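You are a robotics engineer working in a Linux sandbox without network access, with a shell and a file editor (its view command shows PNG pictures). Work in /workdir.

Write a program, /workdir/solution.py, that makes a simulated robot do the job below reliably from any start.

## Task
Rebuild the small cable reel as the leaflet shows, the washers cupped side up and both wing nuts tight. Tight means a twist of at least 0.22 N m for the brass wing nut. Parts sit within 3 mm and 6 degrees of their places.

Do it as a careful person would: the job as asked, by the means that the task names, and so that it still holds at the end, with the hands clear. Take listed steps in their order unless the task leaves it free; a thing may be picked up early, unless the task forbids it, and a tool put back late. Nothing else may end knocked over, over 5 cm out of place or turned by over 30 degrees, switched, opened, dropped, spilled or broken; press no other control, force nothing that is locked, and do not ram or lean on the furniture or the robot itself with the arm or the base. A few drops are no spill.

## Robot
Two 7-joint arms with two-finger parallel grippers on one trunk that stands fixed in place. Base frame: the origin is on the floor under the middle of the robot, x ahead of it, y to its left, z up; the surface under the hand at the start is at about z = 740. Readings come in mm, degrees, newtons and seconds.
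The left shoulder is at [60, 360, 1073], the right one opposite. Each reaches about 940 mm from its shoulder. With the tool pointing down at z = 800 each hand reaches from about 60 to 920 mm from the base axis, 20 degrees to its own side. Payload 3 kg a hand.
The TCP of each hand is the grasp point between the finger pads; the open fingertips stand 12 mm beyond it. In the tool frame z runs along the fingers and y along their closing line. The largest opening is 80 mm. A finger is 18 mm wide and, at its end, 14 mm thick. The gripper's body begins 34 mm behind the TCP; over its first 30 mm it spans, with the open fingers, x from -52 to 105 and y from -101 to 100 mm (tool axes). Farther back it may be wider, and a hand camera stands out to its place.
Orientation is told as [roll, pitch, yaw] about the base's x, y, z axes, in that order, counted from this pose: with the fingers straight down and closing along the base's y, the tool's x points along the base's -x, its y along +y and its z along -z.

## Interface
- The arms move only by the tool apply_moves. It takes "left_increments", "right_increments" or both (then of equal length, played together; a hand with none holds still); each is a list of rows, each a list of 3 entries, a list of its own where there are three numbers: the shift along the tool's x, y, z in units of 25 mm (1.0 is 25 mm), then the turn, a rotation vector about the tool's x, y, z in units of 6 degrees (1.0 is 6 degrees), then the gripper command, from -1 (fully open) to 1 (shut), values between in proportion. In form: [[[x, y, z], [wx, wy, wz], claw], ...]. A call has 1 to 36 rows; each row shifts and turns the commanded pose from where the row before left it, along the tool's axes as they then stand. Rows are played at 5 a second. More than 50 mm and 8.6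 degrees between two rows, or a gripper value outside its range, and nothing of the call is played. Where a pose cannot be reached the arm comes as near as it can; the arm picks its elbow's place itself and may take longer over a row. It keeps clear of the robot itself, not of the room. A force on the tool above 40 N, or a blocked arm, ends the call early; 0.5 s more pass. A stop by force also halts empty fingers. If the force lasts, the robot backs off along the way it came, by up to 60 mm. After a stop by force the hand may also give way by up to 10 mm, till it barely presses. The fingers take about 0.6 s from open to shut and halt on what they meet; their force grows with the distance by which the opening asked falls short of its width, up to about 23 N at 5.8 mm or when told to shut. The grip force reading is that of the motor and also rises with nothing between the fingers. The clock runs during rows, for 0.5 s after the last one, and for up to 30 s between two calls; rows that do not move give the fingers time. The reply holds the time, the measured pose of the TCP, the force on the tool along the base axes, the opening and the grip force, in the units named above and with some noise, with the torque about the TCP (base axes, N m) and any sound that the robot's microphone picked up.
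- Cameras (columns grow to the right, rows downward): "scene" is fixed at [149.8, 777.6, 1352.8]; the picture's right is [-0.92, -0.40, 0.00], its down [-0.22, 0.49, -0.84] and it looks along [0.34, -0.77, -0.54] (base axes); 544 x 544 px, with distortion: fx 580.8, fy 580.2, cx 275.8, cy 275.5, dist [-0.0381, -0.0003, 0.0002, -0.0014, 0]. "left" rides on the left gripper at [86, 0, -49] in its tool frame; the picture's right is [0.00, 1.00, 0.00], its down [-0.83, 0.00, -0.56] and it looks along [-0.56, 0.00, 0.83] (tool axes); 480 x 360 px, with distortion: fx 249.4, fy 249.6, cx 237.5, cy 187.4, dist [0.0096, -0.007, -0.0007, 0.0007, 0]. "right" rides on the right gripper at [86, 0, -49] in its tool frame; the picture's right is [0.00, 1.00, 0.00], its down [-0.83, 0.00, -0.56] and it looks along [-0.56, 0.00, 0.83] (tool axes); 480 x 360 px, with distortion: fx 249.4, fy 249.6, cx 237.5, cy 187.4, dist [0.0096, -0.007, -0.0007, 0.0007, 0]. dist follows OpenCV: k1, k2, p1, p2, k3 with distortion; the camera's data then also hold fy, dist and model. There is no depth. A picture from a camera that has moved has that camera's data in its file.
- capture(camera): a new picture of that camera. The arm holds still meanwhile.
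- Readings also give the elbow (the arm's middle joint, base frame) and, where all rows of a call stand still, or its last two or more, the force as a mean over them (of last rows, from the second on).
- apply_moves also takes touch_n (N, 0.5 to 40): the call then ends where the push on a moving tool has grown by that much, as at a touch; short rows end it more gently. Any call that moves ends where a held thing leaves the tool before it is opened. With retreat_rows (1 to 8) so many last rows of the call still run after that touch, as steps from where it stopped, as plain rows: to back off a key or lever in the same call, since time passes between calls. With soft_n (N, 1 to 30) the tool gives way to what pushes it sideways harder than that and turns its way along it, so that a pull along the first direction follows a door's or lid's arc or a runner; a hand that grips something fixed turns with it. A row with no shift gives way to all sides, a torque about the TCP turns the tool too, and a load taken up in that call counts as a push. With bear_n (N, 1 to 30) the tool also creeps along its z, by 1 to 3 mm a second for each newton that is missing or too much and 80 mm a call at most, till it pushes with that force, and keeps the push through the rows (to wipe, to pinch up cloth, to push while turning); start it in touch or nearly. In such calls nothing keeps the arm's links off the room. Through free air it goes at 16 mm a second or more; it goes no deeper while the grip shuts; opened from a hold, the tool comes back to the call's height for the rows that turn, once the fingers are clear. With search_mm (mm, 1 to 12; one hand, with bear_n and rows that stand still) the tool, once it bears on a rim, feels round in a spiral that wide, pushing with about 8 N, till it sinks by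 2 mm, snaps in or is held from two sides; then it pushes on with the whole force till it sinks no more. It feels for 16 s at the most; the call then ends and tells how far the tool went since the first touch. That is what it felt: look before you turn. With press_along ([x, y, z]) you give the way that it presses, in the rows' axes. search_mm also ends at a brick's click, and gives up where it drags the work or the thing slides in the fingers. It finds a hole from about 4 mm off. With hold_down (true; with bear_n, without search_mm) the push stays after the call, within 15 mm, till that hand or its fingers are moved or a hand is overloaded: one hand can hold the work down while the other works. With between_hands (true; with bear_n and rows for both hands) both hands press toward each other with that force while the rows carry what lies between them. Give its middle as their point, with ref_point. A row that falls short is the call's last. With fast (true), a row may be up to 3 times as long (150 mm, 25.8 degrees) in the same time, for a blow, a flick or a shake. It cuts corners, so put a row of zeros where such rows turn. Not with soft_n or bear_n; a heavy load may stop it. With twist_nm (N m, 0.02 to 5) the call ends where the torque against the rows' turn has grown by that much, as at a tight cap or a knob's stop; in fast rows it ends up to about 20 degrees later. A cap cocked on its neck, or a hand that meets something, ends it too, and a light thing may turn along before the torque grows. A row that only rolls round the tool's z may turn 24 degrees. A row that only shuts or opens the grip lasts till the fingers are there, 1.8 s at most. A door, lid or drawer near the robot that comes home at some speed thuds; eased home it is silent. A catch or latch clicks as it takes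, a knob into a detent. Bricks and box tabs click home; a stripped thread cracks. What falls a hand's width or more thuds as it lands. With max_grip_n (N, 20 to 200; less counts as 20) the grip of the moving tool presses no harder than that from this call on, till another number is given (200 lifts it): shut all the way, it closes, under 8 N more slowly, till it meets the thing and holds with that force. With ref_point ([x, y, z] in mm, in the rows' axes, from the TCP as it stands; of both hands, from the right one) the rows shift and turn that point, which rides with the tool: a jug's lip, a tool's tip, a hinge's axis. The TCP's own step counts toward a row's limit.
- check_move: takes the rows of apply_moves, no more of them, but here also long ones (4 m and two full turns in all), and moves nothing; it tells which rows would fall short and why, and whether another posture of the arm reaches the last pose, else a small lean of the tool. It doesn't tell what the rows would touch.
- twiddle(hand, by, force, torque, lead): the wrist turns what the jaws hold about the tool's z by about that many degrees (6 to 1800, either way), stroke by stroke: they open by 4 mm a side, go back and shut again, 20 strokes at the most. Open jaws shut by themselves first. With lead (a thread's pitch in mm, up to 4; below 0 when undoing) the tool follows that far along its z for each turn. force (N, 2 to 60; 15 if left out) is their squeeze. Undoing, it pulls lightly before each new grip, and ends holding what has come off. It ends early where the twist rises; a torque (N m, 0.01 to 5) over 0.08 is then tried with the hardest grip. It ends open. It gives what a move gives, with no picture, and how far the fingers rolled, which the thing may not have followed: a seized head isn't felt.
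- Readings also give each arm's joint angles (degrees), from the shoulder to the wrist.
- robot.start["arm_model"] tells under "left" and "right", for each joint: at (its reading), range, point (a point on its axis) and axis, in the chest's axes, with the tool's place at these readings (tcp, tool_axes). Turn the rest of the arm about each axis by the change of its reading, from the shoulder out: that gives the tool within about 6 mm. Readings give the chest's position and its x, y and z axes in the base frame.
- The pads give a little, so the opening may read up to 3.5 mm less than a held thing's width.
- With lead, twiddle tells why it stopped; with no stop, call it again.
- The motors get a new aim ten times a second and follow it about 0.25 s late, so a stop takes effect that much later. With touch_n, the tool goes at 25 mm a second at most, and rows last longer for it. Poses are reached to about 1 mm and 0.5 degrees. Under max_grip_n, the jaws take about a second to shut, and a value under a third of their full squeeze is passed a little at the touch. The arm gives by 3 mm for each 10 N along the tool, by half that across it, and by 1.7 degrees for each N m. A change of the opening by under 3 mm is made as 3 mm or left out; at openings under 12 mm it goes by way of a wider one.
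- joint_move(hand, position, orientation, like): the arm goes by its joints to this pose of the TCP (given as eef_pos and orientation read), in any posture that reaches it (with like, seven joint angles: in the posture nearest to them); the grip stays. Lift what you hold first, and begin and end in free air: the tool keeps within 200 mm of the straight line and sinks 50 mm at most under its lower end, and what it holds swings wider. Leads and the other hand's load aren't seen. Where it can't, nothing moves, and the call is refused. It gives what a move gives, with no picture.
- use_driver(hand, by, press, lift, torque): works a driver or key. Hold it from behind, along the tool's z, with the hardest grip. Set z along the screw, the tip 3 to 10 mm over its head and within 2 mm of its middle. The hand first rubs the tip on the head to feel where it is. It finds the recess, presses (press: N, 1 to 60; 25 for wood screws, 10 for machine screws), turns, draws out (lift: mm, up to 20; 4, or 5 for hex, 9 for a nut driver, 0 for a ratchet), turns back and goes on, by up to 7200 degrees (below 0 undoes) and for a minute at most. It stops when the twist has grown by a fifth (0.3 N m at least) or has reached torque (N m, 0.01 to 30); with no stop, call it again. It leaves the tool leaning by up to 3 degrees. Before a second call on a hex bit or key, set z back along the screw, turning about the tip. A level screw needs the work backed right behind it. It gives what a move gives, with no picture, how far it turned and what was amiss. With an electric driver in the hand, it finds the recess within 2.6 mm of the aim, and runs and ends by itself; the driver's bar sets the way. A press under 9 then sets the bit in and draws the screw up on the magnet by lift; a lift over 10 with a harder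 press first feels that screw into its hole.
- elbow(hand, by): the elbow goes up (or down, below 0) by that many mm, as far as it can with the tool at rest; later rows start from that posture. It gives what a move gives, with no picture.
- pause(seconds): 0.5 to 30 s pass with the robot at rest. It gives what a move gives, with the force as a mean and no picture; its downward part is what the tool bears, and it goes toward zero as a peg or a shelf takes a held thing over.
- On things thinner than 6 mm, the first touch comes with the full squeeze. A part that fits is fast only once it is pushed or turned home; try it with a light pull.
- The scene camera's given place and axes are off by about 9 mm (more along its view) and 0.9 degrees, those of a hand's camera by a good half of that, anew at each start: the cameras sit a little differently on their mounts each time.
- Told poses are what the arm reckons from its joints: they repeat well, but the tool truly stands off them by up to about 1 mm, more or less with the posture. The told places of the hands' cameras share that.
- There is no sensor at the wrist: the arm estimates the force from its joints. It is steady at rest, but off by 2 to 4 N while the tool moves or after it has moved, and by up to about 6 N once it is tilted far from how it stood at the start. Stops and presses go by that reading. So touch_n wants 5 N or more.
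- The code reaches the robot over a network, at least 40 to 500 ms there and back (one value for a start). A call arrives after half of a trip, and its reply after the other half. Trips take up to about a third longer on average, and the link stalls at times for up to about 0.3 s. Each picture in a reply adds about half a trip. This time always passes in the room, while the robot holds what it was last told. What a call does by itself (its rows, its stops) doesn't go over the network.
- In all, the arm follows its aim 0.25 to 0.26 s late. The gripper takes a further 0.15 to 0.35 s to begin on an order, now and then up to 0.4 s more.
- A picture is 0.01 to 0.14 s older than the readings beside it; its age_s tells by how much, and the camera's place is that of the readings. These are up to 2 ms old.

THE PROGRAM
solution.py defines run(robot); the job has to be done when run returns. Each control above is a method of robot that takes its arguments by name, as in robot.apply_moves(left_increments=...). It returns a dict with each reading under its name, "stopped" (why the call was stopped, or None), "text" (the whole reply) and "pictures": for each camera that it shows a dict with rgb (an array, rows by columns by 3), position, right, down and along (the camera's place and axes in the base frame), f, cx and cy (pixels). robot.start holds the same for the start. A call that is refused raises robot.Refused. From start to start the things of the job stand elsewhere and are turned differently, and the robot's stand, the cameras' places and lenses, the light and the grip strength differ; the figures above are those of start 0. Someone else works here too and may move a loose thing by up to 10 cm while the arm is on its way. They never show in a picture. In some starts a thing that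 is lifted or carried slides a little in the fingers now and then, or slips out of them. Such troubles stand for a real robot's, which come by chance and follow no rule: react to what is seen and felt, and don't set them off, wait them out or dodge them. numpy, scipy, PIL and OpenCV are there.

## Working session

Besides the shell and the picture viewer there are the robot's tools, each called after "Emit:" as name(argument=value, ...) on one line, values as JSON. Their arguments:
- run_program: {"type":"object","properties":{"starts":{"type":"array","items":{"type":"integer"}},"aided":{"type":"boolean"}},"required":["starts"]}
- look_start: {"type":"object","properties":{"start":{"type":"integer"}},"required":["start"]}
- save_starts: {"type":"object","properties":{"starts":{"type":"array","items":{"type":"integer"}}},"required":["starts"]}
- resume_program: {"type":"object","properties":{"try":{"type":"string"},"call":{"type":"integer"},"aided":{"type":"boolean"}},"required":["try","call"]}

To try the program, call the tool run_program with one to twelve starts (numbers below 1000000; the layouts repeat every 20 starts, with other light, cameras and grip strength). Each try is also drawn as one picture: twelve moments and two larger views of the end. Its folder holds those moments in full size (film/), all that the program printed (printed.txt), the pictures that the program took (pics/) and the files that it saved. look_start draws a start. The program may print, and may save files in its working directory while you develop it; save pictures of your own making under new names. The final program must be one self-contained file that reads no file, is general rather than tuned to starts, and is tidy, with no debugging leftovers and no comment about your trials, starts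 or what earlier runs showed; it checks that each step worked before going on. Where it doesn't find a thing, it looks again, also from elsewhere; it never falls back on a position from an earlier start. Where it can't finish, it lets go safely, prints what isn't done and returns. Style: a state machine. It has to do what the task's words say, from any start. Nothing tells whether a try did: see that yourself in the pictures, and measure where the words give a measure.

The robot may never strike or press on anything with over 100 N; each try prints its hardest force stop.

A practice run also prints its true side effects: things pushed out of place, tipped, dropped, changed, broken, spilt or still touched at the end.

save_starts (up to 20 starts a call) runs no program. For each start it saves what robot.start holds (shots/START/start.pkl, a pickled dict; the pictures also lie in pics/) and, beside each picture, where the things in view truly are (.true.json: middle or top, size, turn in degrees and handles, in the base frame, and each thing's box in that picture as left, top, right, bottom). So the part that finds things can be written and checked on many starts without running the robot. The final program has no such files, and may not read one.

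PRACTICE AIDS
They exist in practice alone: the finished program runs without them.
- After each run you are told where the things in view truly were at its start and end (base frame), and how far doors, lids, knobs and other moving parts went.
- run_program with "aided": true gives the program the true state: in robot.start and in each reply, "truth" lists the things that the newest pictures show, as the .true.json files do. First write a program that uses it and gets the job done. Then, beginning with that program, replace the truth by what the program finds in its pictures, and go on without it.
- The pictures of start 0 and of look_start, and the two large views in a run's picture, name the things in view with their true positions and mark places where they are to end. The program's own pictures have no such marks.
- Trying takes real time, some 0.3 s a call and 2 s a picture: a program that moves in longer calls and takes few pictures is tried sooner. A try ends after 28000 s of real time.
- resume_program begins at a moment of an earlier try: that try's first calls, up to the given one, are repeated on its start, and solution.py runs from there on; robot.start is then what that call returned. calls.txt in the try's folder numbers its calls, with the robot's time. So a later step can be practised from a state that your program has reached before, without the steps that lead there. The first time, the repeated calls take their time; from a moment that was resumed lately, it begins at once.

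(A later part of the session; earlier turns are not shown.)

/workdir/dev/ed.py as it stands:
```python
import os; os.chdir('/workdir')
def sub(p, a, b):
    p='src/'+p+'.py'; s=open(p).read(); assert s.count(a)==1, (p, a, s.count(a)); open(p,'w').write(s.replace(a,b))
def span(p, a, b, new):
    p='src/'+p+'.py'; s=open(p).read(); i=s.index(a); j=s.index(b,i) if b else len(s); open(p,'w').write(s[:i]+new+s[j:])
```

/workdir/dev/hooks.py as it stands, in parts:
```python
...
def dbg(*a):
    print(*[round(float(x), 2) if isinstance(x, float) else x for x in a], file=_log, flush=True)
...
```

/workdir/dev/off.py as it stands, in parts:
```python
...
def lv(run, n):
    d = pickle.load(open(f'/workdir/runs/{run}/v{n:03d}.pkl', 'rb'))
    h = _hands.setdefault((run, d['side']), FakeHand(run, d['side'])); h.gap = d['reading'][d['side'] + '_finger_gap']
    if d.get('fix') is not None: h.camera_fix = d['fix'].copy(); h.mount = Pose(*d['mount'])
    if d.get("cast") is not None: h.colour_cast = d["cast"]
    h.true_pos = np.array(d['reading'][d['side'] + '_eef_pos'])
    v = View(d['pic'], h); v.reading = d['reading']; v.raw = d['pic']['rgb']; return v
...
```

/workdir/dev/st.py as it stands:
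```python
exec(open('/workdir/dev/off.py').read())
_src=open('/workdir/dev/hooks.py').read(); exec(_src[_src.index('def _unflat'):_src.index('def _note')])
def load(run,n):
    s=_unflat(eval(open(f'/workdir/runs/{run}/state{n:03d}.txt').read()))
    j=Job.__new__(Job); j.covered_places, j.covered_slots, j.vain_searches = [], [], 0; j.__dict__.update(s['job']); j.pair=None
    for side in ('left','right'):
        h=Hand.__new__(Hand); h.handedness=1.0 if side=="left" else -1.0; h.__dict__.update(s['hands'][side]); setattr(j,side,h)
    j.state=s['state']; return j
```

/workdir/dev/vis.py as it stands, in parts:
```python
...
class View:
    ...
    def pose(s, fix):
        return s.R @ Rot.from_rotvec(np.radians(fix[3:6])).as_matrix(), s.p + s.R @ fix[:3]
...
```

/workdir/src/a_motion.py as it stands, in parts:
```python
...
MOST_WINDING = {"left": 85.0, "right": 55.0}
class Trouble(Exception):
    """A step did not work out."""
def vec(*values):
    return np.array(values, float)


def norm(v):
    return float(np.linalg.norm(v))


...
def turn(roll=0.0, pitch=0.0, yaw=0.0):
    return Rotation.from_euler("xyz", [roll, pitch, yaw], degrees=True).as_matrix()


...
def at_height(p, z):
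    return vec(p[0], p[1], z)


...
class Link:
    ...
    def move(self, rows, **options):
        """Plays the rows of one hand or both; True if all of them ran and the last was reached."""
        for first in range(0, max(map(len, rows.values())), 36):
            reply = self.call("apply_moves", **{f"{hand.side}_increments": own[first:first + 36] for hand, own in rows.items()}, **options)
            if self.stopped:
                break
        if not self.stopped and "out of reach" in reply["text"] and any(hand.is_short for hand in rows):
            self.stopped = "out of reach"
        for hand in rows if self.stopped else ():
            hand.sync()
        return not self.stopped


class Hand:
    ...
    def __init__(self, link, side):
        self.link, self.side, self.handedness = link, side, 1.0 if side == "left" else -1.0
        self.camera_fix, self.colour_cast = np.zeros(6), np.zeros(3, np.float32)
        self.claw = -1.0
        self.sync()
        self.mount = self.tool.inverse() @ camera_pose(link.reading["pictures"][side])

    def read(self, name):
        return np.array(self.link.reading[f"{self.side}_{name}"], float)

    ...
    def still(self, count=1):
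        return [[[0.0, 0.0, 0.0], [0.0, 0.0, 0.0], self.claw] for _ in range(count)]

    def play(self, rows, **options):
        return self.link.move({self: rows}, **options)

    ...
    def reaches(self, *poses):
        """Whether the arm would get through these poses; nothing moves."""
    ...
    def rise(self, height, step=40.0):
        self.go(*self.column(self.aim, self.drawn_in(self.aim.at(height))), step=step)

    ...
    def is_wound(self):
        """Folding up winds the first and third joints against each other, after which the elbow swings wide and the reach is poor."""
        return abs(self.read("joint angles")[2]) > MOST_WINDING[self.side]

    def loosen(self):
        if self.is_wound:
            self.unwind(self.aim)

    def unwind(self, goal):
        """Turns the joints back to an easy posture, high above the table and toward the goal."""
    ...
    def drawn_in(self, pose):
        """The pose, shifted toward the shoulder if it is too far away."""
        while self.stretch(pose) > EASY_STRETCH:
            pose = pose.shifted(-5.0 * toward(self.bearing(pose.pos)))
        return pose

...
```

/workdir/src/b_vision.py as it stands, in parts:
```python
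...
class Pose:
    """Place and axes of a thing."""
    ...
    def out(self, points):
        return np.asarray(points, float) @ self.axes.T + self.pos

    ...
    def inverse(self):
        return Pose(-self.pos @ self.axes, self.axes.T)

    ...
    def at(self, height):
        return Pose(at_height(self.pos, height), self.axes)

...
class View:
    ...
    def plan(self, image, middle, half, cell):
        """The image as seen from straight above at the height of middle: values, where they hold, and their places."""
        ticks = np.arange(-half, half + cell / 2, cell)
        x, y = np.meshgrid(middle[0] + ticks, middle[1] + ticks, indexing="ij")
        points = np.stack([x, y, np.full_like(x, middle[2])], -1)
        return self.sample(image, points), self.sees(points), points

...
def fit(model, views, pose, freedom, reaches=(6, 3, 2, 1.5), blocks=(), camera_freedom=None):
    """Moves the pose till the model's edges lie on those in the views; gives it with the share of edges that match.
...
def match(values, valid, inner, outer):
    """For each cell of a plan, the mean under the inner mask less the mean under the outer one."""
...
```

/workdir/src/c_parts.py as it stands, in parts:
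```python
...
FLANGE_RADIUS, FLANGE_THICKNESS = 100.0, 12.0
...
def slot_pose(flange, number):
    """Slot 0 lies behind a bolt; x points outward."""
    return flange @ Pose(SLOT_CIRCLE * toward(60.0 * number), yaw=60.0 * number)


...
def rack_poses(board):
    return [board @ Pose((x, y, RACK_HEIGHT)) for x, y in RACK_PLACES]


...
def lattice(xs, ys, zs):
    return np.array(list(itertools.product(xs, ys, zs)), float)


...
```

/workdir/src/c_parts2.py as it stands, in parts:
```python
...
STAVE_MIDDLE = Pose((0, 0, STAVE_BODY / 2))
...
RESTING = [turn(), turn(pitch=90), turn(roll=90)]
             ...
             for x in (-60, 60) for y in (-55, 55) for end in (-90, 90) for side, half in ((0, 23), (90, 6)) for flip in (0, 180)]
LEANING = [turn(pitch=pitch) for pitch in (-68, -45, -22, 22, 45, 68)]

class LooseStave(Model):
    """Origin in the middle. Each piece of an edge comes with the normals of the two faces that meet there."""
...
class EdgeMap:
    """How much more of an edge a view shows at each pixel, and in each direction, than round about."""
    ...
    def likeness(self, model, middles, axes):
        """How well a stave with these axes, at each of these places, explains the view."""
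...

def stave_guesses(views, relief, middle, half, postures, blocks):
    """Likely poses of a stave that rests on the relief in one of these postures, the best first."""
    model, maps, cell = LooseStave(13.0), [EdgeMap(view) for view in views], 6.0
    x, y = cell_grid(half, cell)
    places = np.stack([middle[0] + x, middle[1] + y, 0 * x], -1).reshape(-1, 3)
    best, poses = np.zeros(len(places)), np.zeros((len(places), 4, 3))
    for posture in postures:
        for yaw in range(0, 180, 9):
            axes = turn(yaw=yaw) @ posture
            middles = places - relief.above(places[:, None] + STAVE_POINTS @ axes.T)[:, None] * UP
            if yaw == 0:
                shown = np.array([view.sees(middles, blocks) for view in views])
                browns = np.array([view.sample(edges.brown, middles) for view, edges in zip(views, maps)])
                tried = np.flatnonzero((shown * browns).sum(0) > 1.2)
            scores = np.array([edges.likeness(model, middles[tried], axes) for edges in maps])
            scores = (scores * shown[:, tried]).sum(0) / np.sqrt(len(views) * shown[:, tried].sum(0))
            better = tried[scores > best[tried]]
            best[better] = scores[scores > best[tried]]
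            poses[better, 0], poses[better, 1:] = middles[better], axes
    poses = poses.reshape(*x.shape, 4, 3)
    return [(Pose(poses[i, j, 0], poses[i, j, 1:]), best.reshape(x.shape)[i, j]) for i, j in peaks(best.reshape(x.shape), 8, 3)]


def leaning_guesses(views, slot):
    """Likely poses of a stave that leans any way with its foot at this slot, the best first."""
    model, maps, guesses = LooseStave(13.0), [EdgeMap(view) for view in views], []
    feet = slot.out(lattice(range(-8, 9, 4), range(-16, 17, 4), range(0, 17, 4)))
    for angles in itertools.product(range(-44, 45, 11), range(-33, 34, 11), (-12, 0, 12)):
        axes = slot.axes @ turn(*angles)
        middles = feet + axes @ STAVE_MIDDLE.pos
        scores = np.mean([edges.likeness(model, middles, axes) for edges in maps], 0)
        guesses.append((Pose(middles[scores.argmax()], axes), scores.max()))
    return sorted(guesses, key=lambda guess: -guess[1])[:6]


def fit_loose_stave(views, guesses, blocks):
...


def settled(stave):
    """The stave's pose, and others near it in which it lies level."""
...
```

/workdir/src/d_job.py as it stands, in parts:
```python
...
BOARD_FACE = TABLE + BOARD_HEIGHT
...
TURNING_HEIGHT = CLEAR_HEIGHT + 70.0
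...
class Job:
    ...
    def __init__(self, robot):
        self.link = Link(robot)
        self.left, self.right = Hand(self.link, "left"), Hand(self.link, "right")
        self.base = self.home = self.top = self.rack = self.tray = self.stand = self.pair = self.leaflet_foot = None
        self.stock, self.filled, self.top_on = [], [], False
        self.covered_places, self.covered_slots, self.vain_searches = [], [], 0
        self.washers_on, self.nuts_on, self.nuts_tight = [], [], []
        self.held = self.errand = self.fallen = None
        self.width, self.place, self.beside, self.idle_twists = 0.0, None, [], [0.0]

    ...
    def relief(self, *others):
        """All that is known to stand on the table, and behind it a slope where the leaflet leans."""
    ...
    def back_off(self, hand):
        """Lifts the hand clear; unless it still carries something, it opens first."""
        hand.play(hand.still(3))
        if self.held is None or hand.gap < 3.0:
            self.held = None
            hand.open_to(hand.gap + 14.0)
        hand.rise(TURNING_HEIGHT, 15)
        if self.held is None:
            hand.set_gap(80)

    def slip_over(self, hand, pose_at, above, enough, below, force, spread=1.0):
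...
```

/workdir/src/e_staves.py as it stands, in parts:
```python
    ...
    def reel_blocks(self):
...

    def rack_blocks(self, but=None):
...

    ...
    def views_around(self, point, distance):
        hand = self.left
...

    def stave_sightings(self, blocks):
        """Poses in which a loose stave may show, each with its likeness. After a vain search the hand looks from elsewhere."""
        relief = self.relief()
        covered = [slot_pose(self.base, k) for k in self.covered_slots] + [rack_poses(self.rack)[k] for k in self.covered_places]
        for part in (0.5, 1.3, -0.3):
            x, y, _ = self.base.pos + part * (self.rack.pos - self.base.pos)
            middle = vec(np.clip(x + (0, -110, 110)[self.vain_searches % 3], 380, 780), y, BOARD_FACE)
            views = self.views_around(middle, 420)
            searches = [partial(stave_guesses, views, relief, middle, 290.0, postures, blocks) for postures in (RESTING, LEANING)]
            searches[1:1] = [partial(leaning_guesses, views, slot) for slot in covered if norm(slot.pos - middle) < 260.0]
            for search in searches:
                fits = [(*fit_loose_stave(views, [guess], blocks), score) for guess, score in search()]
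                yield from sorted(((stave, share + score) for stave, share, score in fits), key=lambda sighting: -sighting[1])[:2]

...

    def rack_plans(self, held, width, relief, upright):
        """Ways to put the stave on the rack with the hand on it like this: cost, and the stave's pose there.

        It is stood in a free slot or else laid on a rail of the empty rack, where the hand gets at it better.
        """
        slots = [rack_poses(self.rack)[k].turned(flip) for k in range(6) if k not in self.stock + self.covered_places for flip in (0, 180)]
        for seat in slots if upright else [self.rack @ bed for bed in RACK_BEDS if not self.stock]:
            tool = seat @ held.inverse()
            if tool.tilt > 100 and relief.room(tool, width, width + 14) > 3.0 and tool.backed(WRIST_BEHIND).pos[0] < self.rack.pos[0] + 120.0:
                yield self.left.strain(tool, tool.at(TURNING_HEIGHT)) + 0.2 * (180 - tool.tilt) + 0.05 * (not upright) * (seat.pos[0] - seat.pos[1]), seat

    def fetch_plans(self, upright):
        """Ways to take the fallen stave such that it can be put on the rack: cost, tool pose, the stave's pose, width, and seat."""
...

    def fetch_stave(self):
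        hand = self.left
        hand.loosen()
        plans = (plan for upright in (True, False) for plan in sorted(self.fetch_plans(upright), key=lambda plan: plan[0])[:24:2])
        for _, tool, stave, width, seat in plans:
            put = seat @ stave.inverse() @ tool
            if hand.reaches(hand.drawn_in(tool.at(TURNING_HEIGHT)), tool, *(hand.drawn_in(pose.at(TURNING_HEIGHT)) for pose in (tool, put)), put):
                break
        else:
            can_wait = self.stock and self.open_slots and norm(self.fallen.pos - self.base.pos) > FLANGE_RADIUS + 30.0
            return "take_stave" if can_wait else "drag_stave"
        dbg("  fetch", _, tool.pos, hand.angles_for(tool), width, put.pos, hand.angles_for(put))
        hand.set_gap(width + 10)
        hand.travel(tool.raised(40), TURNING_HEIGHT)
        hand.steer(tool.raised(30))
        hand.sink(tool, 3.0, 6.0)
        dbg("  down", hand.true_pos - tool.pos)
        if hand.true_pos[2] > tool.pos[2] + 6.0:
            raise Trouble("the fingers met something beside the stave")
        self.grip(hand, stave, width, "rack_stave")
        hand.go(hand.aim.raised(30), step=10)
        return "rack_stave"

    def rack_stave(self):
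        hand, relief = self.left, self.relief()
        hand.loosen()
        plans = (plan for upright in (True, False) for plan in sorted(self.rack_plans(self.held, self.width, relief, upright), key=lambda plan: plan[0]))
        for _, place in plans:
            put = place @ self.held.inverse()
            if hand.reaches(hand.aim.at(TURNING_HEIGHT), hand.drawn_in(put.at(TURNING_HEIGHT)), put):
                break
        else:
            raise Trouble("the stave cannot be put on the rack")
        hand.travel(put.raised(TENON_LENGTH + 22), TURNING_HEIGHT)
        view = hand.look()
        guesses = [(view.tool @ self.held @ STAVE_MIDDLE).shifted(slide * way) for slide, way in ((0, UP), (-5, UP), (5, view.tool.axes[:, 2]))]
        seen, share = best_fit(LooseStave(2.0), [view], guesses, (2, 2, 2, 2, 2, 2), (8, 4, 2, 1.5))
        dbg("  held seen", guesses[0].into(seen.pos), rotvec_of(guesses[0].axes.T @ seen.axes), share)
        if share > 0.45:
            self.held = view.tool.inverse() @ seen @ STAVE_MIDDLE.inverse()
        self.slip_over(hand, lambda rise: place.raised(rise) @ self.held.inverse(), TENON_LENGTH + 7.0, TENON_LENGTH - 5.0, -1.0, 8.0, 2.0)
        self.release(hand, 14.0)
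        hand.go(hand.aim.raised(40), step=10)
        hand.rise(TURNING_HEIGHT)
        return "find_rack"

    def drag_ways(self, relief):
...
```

View /workdir/m.png

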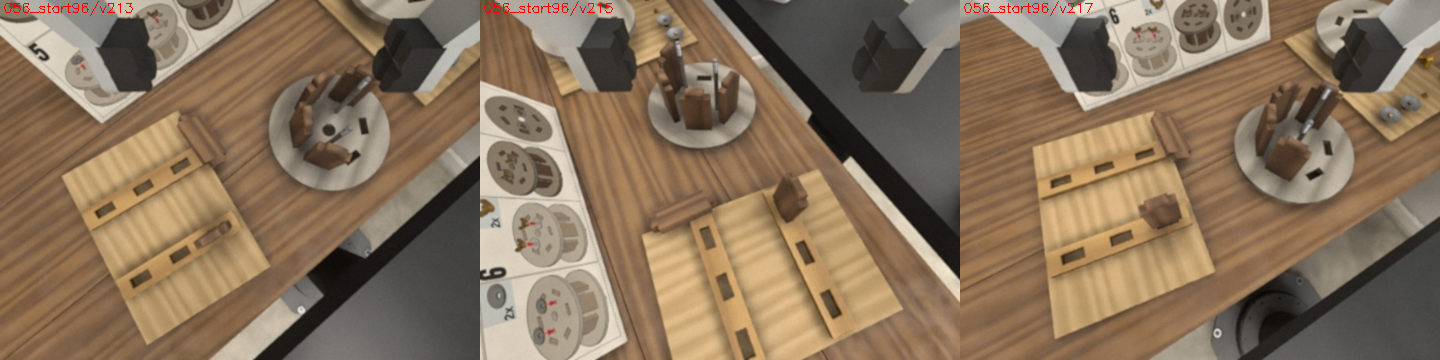

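```bash
cd /workdir && cat > /tmp/mk.py <<'E'
exec(open('/workdir/dev/st.py').read())
from multiprocessing import Pool
jobs=[]
for run in sorted(os.listdir('runs')):
    if run[:3] not in ('052','053','054','055','056'): continue
    log=open(f'runs/{run}/log.txt').read().split('\n')
    caps=[]; wide=None; guess=None; n=None; seen=[]
    for l in log:
        if l.startswith('STATE find_stave'): n=int(l.split()[-1])
        m=re.match(r'\s+#(\d+) capture left',l)
        if m: caps.append(int(m.group(1)))
        if l.startswith('  fallen? '):
            if fresh: wide=caps[-3:]
            guess=np.array(list(map(float,re.search(r'\[(.*?)\]',l).group(1).split())))
        if l.startswith('  fallen ['):
            if not any(norm(guess-g)<6 for g in seen):
                jobs.append((run,n,wide,caps[-3:],guess)); seen.append(guess)
            fresh=False
        elif m: fresh=True
def one(job):
    run,n,wide,close,guess=job
    j=load(run,n); views=[lv(run,k) for k in wide]; blocks=j.reel_blocks()+j.rack_blocks(); relief=j.relief()
    c=[fit_loose_stave(views,[g],blocks) for P in (RESTING,LEANING) for g,s in stave_guesses(views,relief,at_height(guess,749),48.0,P,blocks)[:4]]
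    if not c: return None
    g=min(c,key=lambda x:norm(x[0].pos-guess))[0]
    T=[t for t in lv(run,close[0]).reading['truth']+lv(run,close[2]).reading['truth'] if t['name']=='reel stave']
    t=min(T,key=lambda t:norm(np.array(t['centre'])-guess)) if T else None
    return run,n,close,(g.pos,g.axes),t and (t['centre'],t['tilt'])
with Pool(os.cpu_count()) as p: out=[o for o in p.map(one,jobs) if o]
pickle.dump(out,open('/tmp/close.pkl','wb')); print(len(jobs),len(out))
E
nproc; time python3 /tmp/mk.py
```

```text
2
87 87
real	1m0.381s
user	1m57.460s
sys	0m1.187s
```

```bash
cd /workdir && cat > /tmp/t2.py <<'E'
exec(open('/workdir/dev/st.py').read())
from multiprocessing import Pool
def best_guesses(views, trials, count=6):
    model, maps, guesses = LooseStave(13.0), [EdgeMap(view) for view in views], []
    for axes, middles in trials:
        scores = np.mean([edges.likeness(model, middles, axes) for edges in maps], 0)
        guesses.append((Pose(middles[scores.argmax()], axes), scores.max()))
    return sorted(guesses, key=lambda guess: -guess[1])[:count]
def near(views, stave):
    middles = stave.pos + lattice(*[range(-9, 10, 3)] * 3)
    return best_guesses(views, ((stave.axes @ turn(*tips) @ turn(yaw=roll), middles) for roll in range(0, 180, 15) for tips in itertools.product((-10, 0, 10), repeat=2)))
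def one(o):
    run,n,close,g,t=o
    j=load(run,n); views=[lv(run,k) for k in close]; blocks=j.reel_blocks()+j.rack_blocks(); g=Pose(*g)
    p0,s0=fit_loose_stave(views,settled(g),blocks)
    t0=time.time(); G=near(views,g)
    r=[(*fit_loose_stave(views,[x],blocks),s) for x,s in G]; p1,s1,sc=max(r,key=lambda x:x[1]+x[2])
    e=lambda p: round(norm(p.pos-np.array(t[0]))) if t else -1
    return (e(g)<22 and t is not None, run[1:3]+run[9:], n, e(p0), round(s0,2), e(p1), round(s1,2), round(float(sc),2), round(time.time()-t0))
with Pool(2) as p: out=p.map(one,pickle.load(open('/tmp/close.pkl','rb')))
print('TRUE'); print(*[o[1:8] for o in sorted(out,key=lambda o:o[4]) if o[0]][:26],sep='\n')
T=np.array([o[3:8] for o in out if o[0]]); print(len(T),T.mean(0),T.min(0),T.max(0), out[0][-1])
print('FALSE'); print(*[o[1:8] for o in sorted(out,key=lambda o:-o[6]-o[7]) if not o[0]][:14],sep='\n')
E
time python3 /tmp/t2.py
```

```text
TRUE
('5563', 37, 4, 0.3, 9, 0.33, 0.12)
('5263', 366, 7, 0.38, 2, 0.69, 0.26)
('5269', 141, 3, 0.38, 1, 0.57, 0.25)
('5278', 128, 2, 0.46, 2, 0.65, 0.36)
('5270', 80, 9, 0.47, 1, 0.66, 0.31)
('5263', 447, 1, 0.56, 0, 0.72, 0.4)
('5269', 116, 2, 0.56, 2, 0.55, 0.34)
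('5684', 197, 2, 0.56, 2, 0.56, 0.36)
('5269', 141, 1, 0.57, 1, 0.57, 0.38)
('5471', 151, 4, 0.58, 1, 0.76, 0.41)
('5693', 92, 0, 0.6, 0, 0.59, 0.44)
('5684', 256, 2, 0.61, 2, 0.6, 0.39)
('5274', 283, 1, 0.63, 1, 0.63, 0.43)
('5267', 220, 2, 0.64, 2, 0.64, 0.37)
('5269', 224, 2, 0.64, 2, 0.64, 0.4)
('5274', 259, 2, 0.64, 2, 0.64, 0.43)
('5682', 85, 2, 0.64, 1, 0.65, 0.42)
('5682', 109, 1, 0.65, 1, 0.65, 0.43)
('5684', 284, 1, 0.65, 1, 0.65, 0.36)
('5263', 109, 1, 0.66, 1, 0.66, 0.38)
('5682', 60, 1, 0.66, 1, 0.66, 0.4)
('5261', 220, 2, 0.67, 2, 0.69, 0.39)
('5274', 235, 2, 0.67, 2, 0.65, 0.42)
('5693', 116, 1, 0.67, 1, 0.66, 0.48)
('5696', 52, 3, 0.67, 3, 0.67, 0.45)
('5265', 200, 2, 0.68, 2, 0.68, 0.39)
78 [1.65 0.7  1.47 0.71 0.41] [0.   0.3  0.   0.33 0.12] [9.   0.87 9.   0.87 0.53] 1
FALSE
('5696', 232, 20, 0.28, 2, 0.66, 0.17)
('5270', 36, 176, 0.47, 182, 0.52, 0.17)
('5270', 36, 196, 0.28, 201, 0.51, 0.13)
('5270', 124, 181, 0.5, 189, 0.46, 0.15)
('5270', 256, 176, 0.46, 179, 0.43, 0.16)
('5696', 278, 111, 0.41, 95, 0.37, 0.1)
('5263', 37, 89, 0.32, 81, 0.37, -0.02)
('5270', 36, 86, 0.28, 96, 0.34, -0.06)
('5270', 256, 80, 0.24, 89, 0.33, -0.05)
real	0m51.576s
user	1m40.533s
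sys	0m0.850s
```

```bash
cd /workdir && cat > /tmp/e.py <<'E'
exec(open('/workdir/dev/ed.py').read())
span('c_parts2','def leaning_guesses(',None,'''def best_guesses(views, trials):
    """Each trial gives a stave's axes and places for its middle; gives the six best poses with their scores."""
    model, maps, guesses = LooseStave(13.0), [EdgeMap(view) for view in views], []
    for axes, middles in trials:
        scores = np.mean([edges.likeness(model, middles, axes) for edges in maps], 0)
        guesses.append((Pose(middles[scores.argmax()], axes), scores.max()))
    return sorted(guesses, key=lambda guess: -guess[1])[:6]


def leaning_guesses(views, slot):
    """Likely poses of a stave that leans any way with its foot at this slot."""
    feet = slot.out(lattice(range(-8, 9, 4), range(-16, 17, 4), range(0, 17, 4)))
    leans = [slot.axes @ turn(*angles) for angles in itertools.product(range(-44, 45, 11), range(-33, 34, 11), (-12, 0, 12))]
    return best_guesses(views, ((axes, feet + axes @ STAVE_MIDDLE.pos) for axes in leans))


def nearby_guesses(views, stave):
    """Likely poses near this one, however the stave is rolled about its length."""
    middles = stave.pos + lattice(*[range(-12, 13, 3)] * 3)
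    tipped = [stave.axes @ turn(*angles) for angles in itertools.product((-10, 0, 10), repeat=2)]
    return best_guesses(views, ((axes @ turn(yaw=roll), middles) for axes in tipped for roll in range(0, 180, 15)))


def fit_loose_staves(views, guesses, blocks):
    """The guesses fitted to the views, each with its likeness; the best first."""
    fits = [(*fit(LooseStave(3.0), views, guess, (8, 8, 8, 12, 12, 12), (6, 4, 3, 2, 1.5), blocks), score) for guess, score in guesses]
    return sorted(((stave, share + score) for stave, share, score in fits), key=lambda sighting: -sighting[1])
''')
sub('c_parts2','def stave_guesses(','def resting_guesses(')
sub('c_parts2','''LEANING = [turn(pitch=pitch)''','''PROPPED = [turn(pitch=pitch)''')
span('e_staves','''    def stave_sightings(''','''    def rack_plans(''','''    def stave_sightings(self, blocks, shift):
        """Poses in which a loose stave may show, each with its likeness; the places looked at are shifted that far ahead."""
        relief = self.relief()
        covered = [slot_pose(self.base, k) for k in self.covered_slots] + [rack_poses(self.rack)[k] for k in self.covered_places]
        for part in (0.5, 1.3, -0.3):
            x, y, _ = self.base.pos + part * (self.rack.pos - self.base.pos)
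            middle = vec(np.clip(x + shift, 380.0, 780.0), max(y, -70.0), BOARD_FACE)
            views = self.views_around(middle, 420)
            yield from fit_loose_staves(views, resting_guesses(views, relief, middle, 290.0, RESTING, blocks), blocks)[:2]
            for slot in (slot for slot in covered if norm(slot.pos - middle) < 260.0):
                yield from fit_loose_staves(views, leaning_guesses(views, slot), blocks)[:1]
            yield from fit_loose_staves(views, resting_guesses(views, relief, middle, 290.0, PROPPED, blocks), blocks)[:2]

    def find_stave(self):
        """Looks for a stave that is neither in the reel nor in the rack. After a vain search it looks from elsewhere, and at fainter signs."""
        shift, least_likeness = (0.0, -110.0, 110.0)[self.searches % 3], max(0.58, 0.7 - 0.04 * self.searches)
        self.searches += 1
        blocks, mistaken = self.reel_blocks() + self.rack_blocks(), []
        for stave, likeness in self.stave_sightings(blocks, shift):
            dbg("  fallen?", stave.pos, stave.tilt, likeness)
            if likeness < least_likeness or any(norm(stave.pos - pos) < 6.0 for pos in mistaken):
                continue
            views = self.views_around(stave.pos, 250)
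            self.fallen, likeness = fit_loose_staves(views, nearby_guesses(views, stave), blocks)[0]
            dbg("  fallen", self.fallen.pos, self.fallen.tilt, likeness)
            if likeness > 0.76:
                distances = {k: norm((rack_poses(self.rack)[k].pos - self.fallen.pos)[:2]) for k in self.covered_places}
                self.covered_places = [k for k in distances if distances[k] > min(60.0, *distances.values())]
                self.searches = 0
                return "fetch_stave"
            mistaken.append(stave.pos)
        if self.stock and self.open_slots:
            return "take_stave"
        raise Trouble("a stave is missing")

''')
sub('d_job','self.vain_searches = [], [], 0','self.searches = [], [], 0')
span('e_staves','''    def fetch_stave(self):''','''        dbg("  fetch"''','''    def fetch_stave(self):
        """A stave that is awkward to take waits till the rack is empty, unless it lies in the way."""
        hand = self.left
        hand.loosen()
        can_wait = self.stock and self.open_slots and norm(self.fallen.pos - self.base.pos) > FLANGE_RADIUS + 30.0
        plans = (plan for upright in (True, False) for plan in sorted(self.fetch_plans(upright), key=lambda plan: plan[0])[:24:2])
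        for cost, tool, stave, width, seat in plans:
            put = seat @ stave.inverse() @ tool
            way = [hand.drawn_in(tool.at(TURNING_HEIGHT)), tool, *(hand.drawn_in(pose.at(TURNING_HEIGHT)) for pose in (tool, put)), put]
            if not (can_wait and cost > 40.0) and hand.reaches(*way):
                break
        else:
            return "take_stave" if can_wait else "drag_stave"
''')
sub('e_staves','dbg("  fetch", _,','dbg("  fetch", cost,')
sub('e_staves','''        hand.rise(TURNING_HEIGHT)
        return "find_rack"''','''        hand.rise(TURNING_HEIGHT)
        hand.loosen()
        return "find_rack"''')
sub('a_motion','''        """Folding up winds the first and third joints against each other, after which the elbow swings wide and the reach is poor."""
        return abs(self.read("joint angles")[2]) > MOST_WINDING[self.side]
''','''        """Folding up winds the joints against each other, after which the elbow swings wide and the reach is poor."""
        upper_arm, forearm = np.abs(self.read("joint angles")[[2, 4]])
        return upper_arm > MOST_WINDING[self.side] or forearm > 115.0
''')
sub('d_job','''        """Lifts the hand clear; unless it still carries something, it opens first."""
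        hand.play(hand.still(3))''','''        """Lifts the hand clear; unless it still carries something, it opens first. An arm that was at its limits takes an easy posture."""
        was_stuck, hand.is_stuck = hand.is_stuck, False
        hand.play(hand.still(3))''')
sub('d_job','''        hand.rise(TURNING_HEIGHT, 15)
        if self.held is None:''','''        hand.rise(TURNING_HEIGHT, 15)
        if was_stuck:
            hand.unwind(hand.aim)
        if self.held is None:''')
sub('a_motion','''            self.stopped = "out of reach"
''','''            self.stopped = "out of reach"
            for hand in rows:
                hand.is_stuck = hand.is_short
''')
sub('a_motion','''        self.claw = -1.0
''','''        self.claw, self.is_stuck = -1.0, False
''')
E
python3 /tmp/e.py; sed -i 's/j.vain_searches/j.searches/' dev/st.py; grep -n "back_off\|LEANING\|settled\|fit_loose_stave(" src/*.py; grep -h "^  fetch" runs/05[2-6]*/log.txt | awk '{print int($2)}' | sort -n | tr '\n' ' '
```

```text
src/d_job.py:115:    def back_off(self, hand):
src/e_staves.py:28:        self.back_off(self.left)
src/g_washers.py:94:        self.back_off(self.right)
src/i_run.py:19:        for step in (self.put_top_back, self.set_down, *(partial(move, hand) for move in (self.back_off, self.rest) for hand in (self.left, self.right))):
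-8 -7 -7 -6 -6 -6 -5 -2 -2 -2 -2 -1 0 0 2 4 8 8 11 11 12 13 13 14 14 14 14 14 15 15 15 16 16 17 17 18 23 28 29 32 35 46 49 54 58 67 70 72 73 89 189 267 
```

```bash
cd /workdir && cat src/f_top.py src/g_washers.py
```

```text
    # ------------------------------------------------------------ top flange

    def plan_top(self, start, ends):
        """The best way to carry the flange to one of these poses: its cost, the hands' poses on the flange, and that pose."""
        sink = 8.0 if start.pos[2] > LOOSE_FACE - 15.0 else -2.0

        def cost(hand, grip, end):
            tools = [start @ grip, end @ grip]
            lifted = [tool.raised(TOP_TRAVEL - flange.pos[2]) for tool, flange in zip(tools, (start, end))]
            outline = tools[0].out([(105, 25, -40), (105, -25, -40), (35, 100, -40), (35, -100, -40), (35, 60, -40), (35, -60, -40)])
            crowding = max(0.0, 92.0 - np.linalg.norm(outline[:, :2] - self.base.pos[:2], axis=1).min())
            swing = hand.angles_for(tools[1])[2] - hand.angles_for(tools[0])[2]
            wound = abs(swing - wrap(end.yaw - start.yaw)) > 90
            return hand.strain(*tools, *lifted) + 6.0 * crowding + 1000.0 * wound

        def choices(hand, middle, end):
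            for direction in range(0, 360, 6):
                if all(abs(wrap(flange.yaw + direction - middle)) <= 80 for flange in (start, end)):
                    grips = [(rim_grip(direction, lean, sink), bother) for lean, bother in RIM_LEANS.items()]
                    yield from ((cost(hand, grip, end) + bother, direction, grip) for grip, bother in grips)

        def nearness(grips, flange):
            wrists = [flange.out(grip.backed(WRIST_BEHIND).pos)[:2] for grip in grips]
            return min(off_segment(wrists[0], SHOULDER["right"][:2], wrists[1]), off_segment(wrists[1], SHOULDER["left"][:2], wrists[0]))

        plans = []
        for end in ends:
            for left, right in itertools.product(choices(self.left, 90, end), choices(self.right, -90, end)):
                askew, grips = abs(wrap(left[1] - right[1] - 180)), (left[2], right[2])
                if askew <= 18:
                    near = min(nearness(grips, flange) for flange in (start, end))
                    plans.append((left[0] + right[0] + 2.0 * askew + 1.5 * max(0.0, 230.0 - near), grips, end))
        return min(plans, key=lambda plan: plan[0], default=(math.inf, None, None))

    @property
    def top_is_over_reel(self):
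        return norm(self.top.pos[:2] - self.base.pos[:2]) < FLANGE_RADIUS

    def plan_carry(self):
        """The hands' poses on the flange and where to take it.

        That is onto the reel or, if that is too awkward, round on its stand first. From a wrong place on the reel it goes back to its stand.
        """
        if self.top_is_over_reel:
            ends = [Pose(at_height(self.stand, LOOSE_FACE), yaw=self.top.yaw + swing) for swing in (-60, -30, 0, 30, 60)]
            return self.plan_top(Pose(self.top.pos, yaw=self.top.yaw), ends)[1:]
        seats = (self.reel, self.reel.turned(180))
        cost, grips, end = self.plan_top(self.top, seats)
        for swing in (-50, -25, 25, 50) if cost > 90.0 else ():
            first = self.plan_top(self.top, [self.top.turned(swing)])
            worst = max(first[0], self.plan_top(self.top.turned(swing), seats)[0]) + 40.0
            if worst < cost:
                cost, grips, end = worst, *first[1:]
        dbg("  top plan", cost, end in seats, [heading((self.top @ g).pos - self.top.pos) for g in grips], [180 - g.tilt for g in grips], wrap(end.yaw - self.top.yaw))
        return grips, end

    def sight_top(self, view, guess, freedom):
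        top, share = fit(Flange(holes=True), [view], guess, freedom, (8, 5, 3, 2, 1.5))
        dbg("  top seen", top.pos - guess.pos, rotvec_of(top.axes @ guess.axes.T), round(share, 2))
        if share < 0.5:
            raise Trouble("the top flange is not where it should be")
        return top

    def take_top(self):
        hands = (self.left, self.right)
        grips, end = self.plan_carry()
        pair = Pair(hands, grips, Pose(at_height(self.top.pos, TOP_TRAVEL + 20), yaw=self.top.yaw), 12.0, 180 * round(wrap(end.yaw - self.reel.yaw) / 180))
        for hand, tool in reversed(list(zip(hands, pair.tools(pair.aim, pair.spread)))):
            hand.set_gap(80)
            hand.travel(tool, tool.pos[2] + 30)
        seen = [self.sight_top(hand.look(), self.top, (6, 6, 4, 3, 3, 4) if self.top_is_over_reel else (6, 6, 1, 0, 0, 4)) for hand in hands]
        pair.grips = [grip.raised(top.axes[2, :2] @ grip.pos[:2]) for grip, top in zip(grips, seen)]
        self.top, self.pair = between(*seen), pair
        pair.go(self.top.at(pair.aim.pos[2]), self.top.raised(25), step=25)
        pair.go(pair.led(self.top), step=5, touch_n=8)
        pair.go(pair.led(self.top), spread=1.0, step=4)
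        pair.go(pair.led(self.top), spread=-5.0, step=2)
        pair.go(pair.aim.raised(15), step=5)
        dbg("  squeeze", pair.squeeze)
        if pair.squeeze < 2.0:
            raise Trouble("the flange is not between the hands")
        if norm(end.pos - self.reel.pos) < 1.0:
            return "set_top"
        self.top = end
        return "check_top"

    def set_top(self):
        pair = self.pair

        def seat(rise):
            return self.reel.raised(rise).turned(pair.half_turn)

        tips = BOLT_LENGTH - STAVE_BODY
        pair.go(pair.aim.at(TOP_TRAVEL), seat(0).at(TOP_TRAVEL), seat(tips + 8))
        dbg("  squeeze", pair.squeeze)
        if pair.squeeze < 2.0:
            raise Trouble("the flange has left the hands")
        hidden = [block(pair.flange, (-100, -100, -13), (100, 100, 1))]
        sightings = [fit(Drum(), [hand.look()], self.base, (6, 6, 2, 0, 0, 4), (8, 5, 3, 2, 1.5), hidden) for hand in pair.hands]
        dbg("  base seen", [(base.pos - self.base.pos, round(base.yaw - self.base.yaw, 2), round(share, 2)) for base, share in sightings])
        if min(share for _, share in sightings) < 0.4:
            raise Trouble("the reel is not where it was")
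        self.base = between(*[base for base, _ in sightings]).at(self.base.pos[2])
        for rise in (tips + 4, tips + 3):
            pair.go(pair.led(seat(rise)), step=4)
        squeeze = pair.squeeze
        pair.carry(pair.led(seat(tips - 7)), step=2)
        dbg("  lag", pair.flange.pos - seat(tips - 7).pos, squeeze, pair.squeeze)
        if pair.flange.pos[2] > seat(tips - 4.5).pos[2] or pair.squeeze < squeeze - 1.5:
            pair.go(pair.aim.raised(15), step=4)
            raise Trouble("the flange does not go over the bolts")
        pair.carry(pair.led(seat(14)), step=4)
        pair.carry(pair.led(seat(-2)), step=2)
        dbg("  lag", pair.flange.pos - seat(0).pos, [hand.read("ft_force") for hand in pair.hands])
        self.draw_reel_nearer()
        self.let_go_of_top()
        seen = [self.sight_top(hand.look(), seat(0), (3, 3, 3, 2, 2, 2)) for hand in pair.hands]
        if np.mean([top.pos[2] for top in seen]) > self.reel.pos[2] + 2.0:
            raise Trouble("the flange is not down on the staves")
        self.top_on = True
        self.rest(self.left)
        return "find_washer"

    def draw_reel_nearer(self):
        """Slides the reel a little toward the right arm, if that would not get round its bolts."""
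        beyond = norm((self.base.pos - SHOULDER["right"])[:2]) + BOLT_OFFSET - SCREWING_REACH
        if beyond > 0:
            before = self.pair.flange.pos
            self.pair.carry(self.pair.aim.shifted(-min(beyond, MOST_SLIDE) * toward(self.right.bearing(before))), step=4)
            self.base = self.base.shifted(at_height(self.pair.flange.pos - before, 0))

    def let_go_of_top(self):
        pair, self.pair = self.pair, None
        pair.carry(pair.aim.raised(2), spread=12, step=3)
        pair.go(pair.aim.at(TOP_TRAVEL + 30), step=20)

    def put_top_back(self):
        pair = self.pair
        if pair and pair.squeeze > 1.2:
            pair.go(pair.aim.at(TOP_TRAVEL), self.top.at(TOP_TRAVEL), self.top.raised(12))
            pair.carry(pair.led(self.top.raised(-2)), step=2)
        if pair:
            self.let_go_of_top()

    def check_top(self):
        self.put_top_back()
        for hand in (self.left, self.right):
            self.rest(hand)
        view = self.right.look_at(self.reel.pos, 280, self.right.bearing(self.reel.pos), 15)
        top = find_flange(view, self.reel.raised(5), 200.0) or find_flange(view, self.reel.raised(22), 200.0, tilt=6.0)
        if top is None:
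            top, view = self.locate_top()
            view = self.right.look_at(top.pos, 240, self.right.bearing(top.pos), 15)
            top = fit(Flange(), [view], top, (6, 6, 6, 0, 0, 4))[0]
        self.top = along_holes([view], top)
        dbg("  top located", self.top.pos - self.reel.pos, self.top.yaw)
        if not self.top_is_over_reel:
            self.rest(self.right)
            return "check_staves"
        if self.top.pos[2] > self.reel.pos[2] + 2.0:
            self.rest(self.right)
            return "take_top"
        self.top_on = True
        return "find_washer"

    # ------------------------------------------------------------ washers

    def searching(self):
        """Views of the flange board, which is found anew, and then of the other places where a small part may lie."""
        hand = self.right
        middle = self.tray.out((-30, 0, 0)) if self.tray else at_height(self.stand, BOARD_FACE) - (70, 0, 0)
        for distance in (330, 440):
            view = hand.look_at(middle, distance, hand.bearing(middle), 15, CLEAR_HEIGHT + 10)
            tray = find_board(view, middle, 260.0)
            if tray:
                self.tray = max((tray, tray.turned(180)), key=lambda side: stand_likeness(view, side, self.stand))
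                self.stand = self.stand_top
                break
        if self.tray is None:
            raise Trouble("the flange board is not to be seen")
        yield view
        for shift, yaw in (((0, -90, 0), 0), ((0, -90, 0), 70), ((140, -130, 0), 0), ((-90, -130, 0), 0), ((0, 110, 0), 40), ((60, -420, 0), 0)):
            target = self.base.pos + shift
            yield hand.look_at(target, 360, hand.bearing(target) + yaw, 10, CLEAR_HEIGHT + 10)

    def go_over(self, hand, tool):
        """Goes to the pose at a height at which the hand clears what is on the way."""
        relief, start, end = self.relief(), hand.angles, hand.angles_for(tool)
        height = max(hand.pos[2], tool.pos[2])
        way = [Pose(at_height(hand.pos + part * (tool.pos - hand.pos), height), tool_axes(start + part * (end - start))) for part in np.linspace(0, 1, 25)]
        hand.travel(tool, height + max(0.0, 30.0 - min(relief.room(pose, hand.gap, 40.0) for pose in way)))

    def tipping_plans(self, pitch, offset):
        """Ways to hold the thing over the stand with the hand tipped, that far from the middle toward the hand.

        Tipped in line with the forearm the wrist would flip over, so it is rather tipped across it.
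        """
        for yaw in range(70, 191, 10):
            axes = tool_axes((0, pitch, self.right.bearing(self.stand_top) + yaw))
            yield 0.5 * abs(yaw - 110), Pose(self.stand_top - offset * at_height(axes[:, 2], 0) - axes @ self.held.pos, axes)

    def lower_onto_stand(self, plans, footing, outline):
        """Sets the footing of the held thing on the stand, by the best of the plans; each is a cost and a tool pose."""
        hand, relief = self.right, self.relief()
        plans = [(cost, tool.raised(self.stand_top[2] - (tool @ self.held).out(footing)[:, 2].min())) for cost, tool in plans]
        plans.sort(key=lambda plan: plan[0] + hand.strain(plan[1]) - 8.0 * min(0.0, relief.room(plan[1], hand.gap, hand.gap + 14)))
        for cost, tool in plans[:12]:
            dbg("  put", cost, tool.pos, hand.angles_for(tool), hand.stretch(tool), relief.room(tool, hand.gap, hand.gap + 14))
            tool = tool.raised(-min(0.0, relief.above((tool @ self.held).out(outline)), relief.room(tool, hand.gap)))
            upright = Pose(tool.pos + 50 * UP, tool_axes((0, 0, hand.angles_for(tool)[2])))
            if hand.reaches(upright, tool.raised(50), tool):
                break
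        else:
            raise Trouble("the hand cannot set the part on the stand")
        self.go_over(hand, upright)
        hand.go(tool.raised(50))
        hand.raise_elbow()
        hand.steer(tool.raised(18))
        hand.feel(tool.raised(-2), 1.5, 5.0)
        dbg("  down", hand.true_pos - tool.pos)
        place = hand.tool @ self.held
        self.release(hand, 15.0)
        hand.go(hand.aim.raised(60), step=15)
        return place

    def put_down(self):
        """Lays a small part that cannot be placed as it is held on the stand, to be taken anew."""
        bulk = lattice((-12, 12), (-12, 12), (-2, 2))
        self.lower_onto_stand(self.tipping_plans(0.0, 0.0), bulk, bulk)
        return "check_small_parts"

    def shove(self, points):
        """Pushes a small part that cannot be taken as it lies, with the shut fingers, to where it has more room."""
        hand, relief = self.right, self.relief(*self.beside)
        middle, (bottom, top) = points.mean(0), np.percentile(points[:, 2], (0, 100))
        plans = []
        for angle, flip, aside in itertools.product(range(0, 360, 15), (0, 180), (0, -10, 10)):
            way = 28.0 * toward(angle)
            behind = FINGER_WIDTH / 2 + 4.0 - ((points - middle) @ toward(angle)).min()
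            start = Pose(at_height(middle - behind * toward(angle) + aside * toward(angle + 90), top + FINGERTIP), tool_axes((0, 0, angle + flip)))
            sink = min(top - bottom - 3.0, *(relief.room(start.shifted(part * way), 0.0) - 1.5 for part in np.linspace(0, 1.2, 7)))
            crowding = np.mean([relief.above((middle + way + radius * toward(side))[None]) < middle[2] - bottom - 3.0 for radius in (20, 35) for side in range(0, 360, 20)])
            fall = max(0.0, relief.above((middle + way)[None]) - (middle[2] - bottom))
            cost = -2 * min(sink, 6.0) - 3 * relief.freedom(points + 2 * UP, way) + 30 * crowding + fall + 0.3 * abs(aside) + 0.2 * hand.strain(start)
            plans.append((cost, start.raised(-sink), 1.2 * way))
        cost, start, way = min(plans, key=lambda plan: plan[0])
        dbg("  shove", cost, start.pos, start.yaw, way, top + FINGERTIP - start.pos[2])
        hand.open_to(0)
        self.go_over(hand, start.raised(30))
        hand.steer(start.raised(15))
        if hand.feel(start, 3.0, 5.0):
            hand.feel(start.shifted(way), 3.0, 8.0)
            hand.go(hand.aim.shifted(-0.15 * way))
        hand.go(hand.aim.raised(30))
        return "check_small_parts"

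    def check_small_parts(self):
        self.back_off(self.right)
        view = self.locate_reel(self.right)
        if self.held:
            errand, self.errand = self.errand, "put_down"
            return errand
        self.nuts_on = [k for k in (0, 1) if k in self.nuts_tight or has_nut(view, self.bolt_tip(k))]
        self.washers_on = [k for k in (0, 1) if k in self.nuts_on or self.has_washer(view, k)]
        dbg("  on", self.washers_on, self.nuts_on)
        if len(self.washers_on) == 2 and len(self.nuts_on) < 2 and self.spot_nut(view, FLANGE_RADIUS):
            return "take_nut"
        return self.next_small_part()

    def next_small_part(self):
        if len(self.washers_on) < 2:
            return "find_washer"
        if set(self.nuts_on) - set(self.nuts_tight):
            return "run_down"
        return "find_nut" if len(self.nuts_on) < 2 else "tighten"

    def washer_seat(self, number):
        return Pose(self.bolt_tip(number) - 12 * UP)

    def has_washer(self, view, number):
        place = self.washer_seat(number)
        washer, share = fit(Washer(), [view], place, (2, 2, 2, 4, 4, 0), (5, 3, 2, 1.5), bolt_blocks(self.base))
        dbg("  washer placed", washer.pos - place.pos, washer.tilt, share)
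        return share > 0.55 and norm(washer.pos - place.pos) < 4.0

    def find_washer(self):
        for view in self.searching():
            levels = (BOARD_FACE + 8, self.stand_top[2] + 5, self.reel.pos[2] + 5)
            washers = [washer for z in levels for washer in find_washers(view, view.on_level(view.centre, z), 220.0)]
            washers = [washer for washer in washers if all(norm(washer.pos - self.washer_seat(k).pos) > 20.0 for k in self.washers_on)]
            dbg("  washers", [w.pos for w in washers])
            if washers:
                washers.sort(key=lambda washer: norm(washer.pos - self.base.pos))
                self.place, self.beside = washers[-1].pos, [disc(washer.pos, WASHER_RADIUS) for washer in washers[:-1]]
                return "take_washer"
        raise Trouble("no washer is to be seen")

    def washer_grip(self, washer):
        relief, width, easy = self.relief(*self.beside), 2 * WASHER_RADIUS, self.right.easy_yaw(washer.pos)
        grips = []
        for yaw in range(-135, 136, 15):
            tool = Pose(washer.pos + 4.0 * UP, tool_axes((0, 0, easy + yaw)))
            rise = max(0.0, -relief.room(tool, width, width + 10))
            hidden = relief.hidden(tool.raised(40 + rise), disc(washer.pos, WASHER_RADIUS))
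            grips.append((self.right.strain(tool) + 0.05 * abs(yaw) + 10.0 * rise + 3.0 * max(0, hidden - 3), tool.raised(rise), rise))
        cost, tool, rise = min(grips, key=lambda grip: grip[0])
        dbg("  washer grip", cost, rise, tool.yaw)
        if rise > 8.0:
            raise Trouble("there is no room to take the washer")
        return tool, rise > 0

    def take_washer(self):
        hand = self.right
        tool, _ = self.washer_grip(Pose(self.place))
        hand.set_gap(2 * WASHER_RADIUS + 10)
        hand.travel(tool.raised(40), CLEAR_HEIGHT)
        washer, share = fit(Washer(), [hand.look()], Pose(self.place), (5, 5, 5, 2, 2, 0), (12, 6, 3, 2, 1.5))
        dbg("  washer seen", washer.pos, washer.tilt, share)
        if share < 0.55:
            raise Trouble("the washer is not where it was")
        tool, grounded = self.washer_grip(washer)
        hand.go(tool.at(hand.pos[2]))
        hand.steer(tool.raised(14))
        hand.feel(tool.raised(-2.0 * grounded), 2.0, 5.0)
        self.grip(hand, washer, 2 * WASHER_RADIUS, "set_washer")
        hand.go(hand.aim.raised(25), step=10)
        return "set_washer"

    def sight_held_washer(self, view):
        if not self.sight_held(view, Washer(), (2, 2, 2, 4, 4, 0), 0.5):
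            raise Trouble("the washer is not to be seen in the fingers")

    def tip_washer(self):
        """Tips a washer that lies hollow side down in the fingers, against the stand's edge."""
        hand, relief = self.right, self.relief()
        reach, sink = 11.5, 12.5
        tools = [Pose(self.stand_top + (STAND_RADIUS + reach) * toward(yaw), tool_axes((0, 0, yaw))) for yaw in range(0, 360, 10)]
        tools = [Pose(tool.pos - tool.axes @ self.held.pos, tool.axes) for tool in tools]
        tool = min(tools, key=lambda tool: hand.strain(tool) - min(10.0, relief.room(tool.raised(-sink), hand.gap)))
        self.go_over(hand, tool.raised(20))
        hand.steer(tool.raised(8))
        hand.feel(tool.raised(-sink), 2.0, 20.0)
        tipped = math.degrees(math.atan2(tool.pos[2] - hand.true_pos[2], reach))
        dbg("  flip", hand.true_pos, hand.read("ft_force"), tipped)
        self.held, self.errand = Pose(self.held.pos, turn(pitch=tipped) @ self.held.axes), "flip_washer"
        hand.go(hand.aim.raised(30), step=10)
        return "flip_washer"

    def flip_washer(self):
        """Tips the washer on past upright, and lets it fall over on the stand."""
        rim = disc((0, 0, 0), WASHER_RADIUS)
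        self.lower_onto_stand(self.tipping_plans(STEEPEST_PITCH, -10.0), rim, rim)
        return "find_washer"

    def sight_reel(self, view, blocks=()):
        blocks = [*blocks, *bolt_blocks(self.base), *[block(Pose(self.bolt_tip(k)), (-18, -18, -17), (18, 18, -11)) for k in self.washers_on]]
        seen, share = fit(Flange(), [view], self.reel, (6, 6, 1, 0, 0, 4), (14, 8, 4, 2, 1.5), blocks)
        dbg("  reel seen", seen.pos - self.reel.pos, wrap(seen.yaw - self.reel.yaw), share)
        if share < 0.55:
            raise Trouble("the reel is not where it was")
        self.base = seen.raised(-REEL_HEIGHT)

    def over_bolt(self, number, rise, yaw):
        """The tool pose that holds the thing level, its origin that far above the bolt's tip."""
        axes = tool_axes((0, 0, yaw))
        up = axes @ self.held.axes[:, 2]
        axes = spin(np.degrees(np.cross(up, UP))) @ axes
        return Pose(self.bolt_tip(number) + rise * UP - axes @ self.held.pos, axes)

    def set_washer(self):
        hand, number = self.right, min({0, 1} - set(self.washers_on))
        view = hand.look()
        self.sight_held_washer(view)
        if not is_hollow_up(view, view.tool @ self.held):
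            return "tip_washer"
        yaw = hand.bearing(self.base.pos) + 15
        self.go_over(hand, self.over_bolt(number, 40, yaw))
        view = hand.look()
        self.sight_held_washer(view)
        self.sight_reel(view, [block(view.tool @ self.held, (-19, -19, -5), (19, 19, 1))])
        hand.steer(self.over_bolt(number, 16, yaw))
        self.slip_over(hand, lambda rise: self.over_bolt(number, rise, yaw), 7.0, -5.0, -7.0, 5.0)
        self.release(hand)
        hand.go(hand.aim.raised(45), step=15)
        if not self.has_washer(hand.look(), number):
            raise Trouble("the washer does not lie round its bolt")
        self.washers_on.append(number)
        return self.next_small_part()
```

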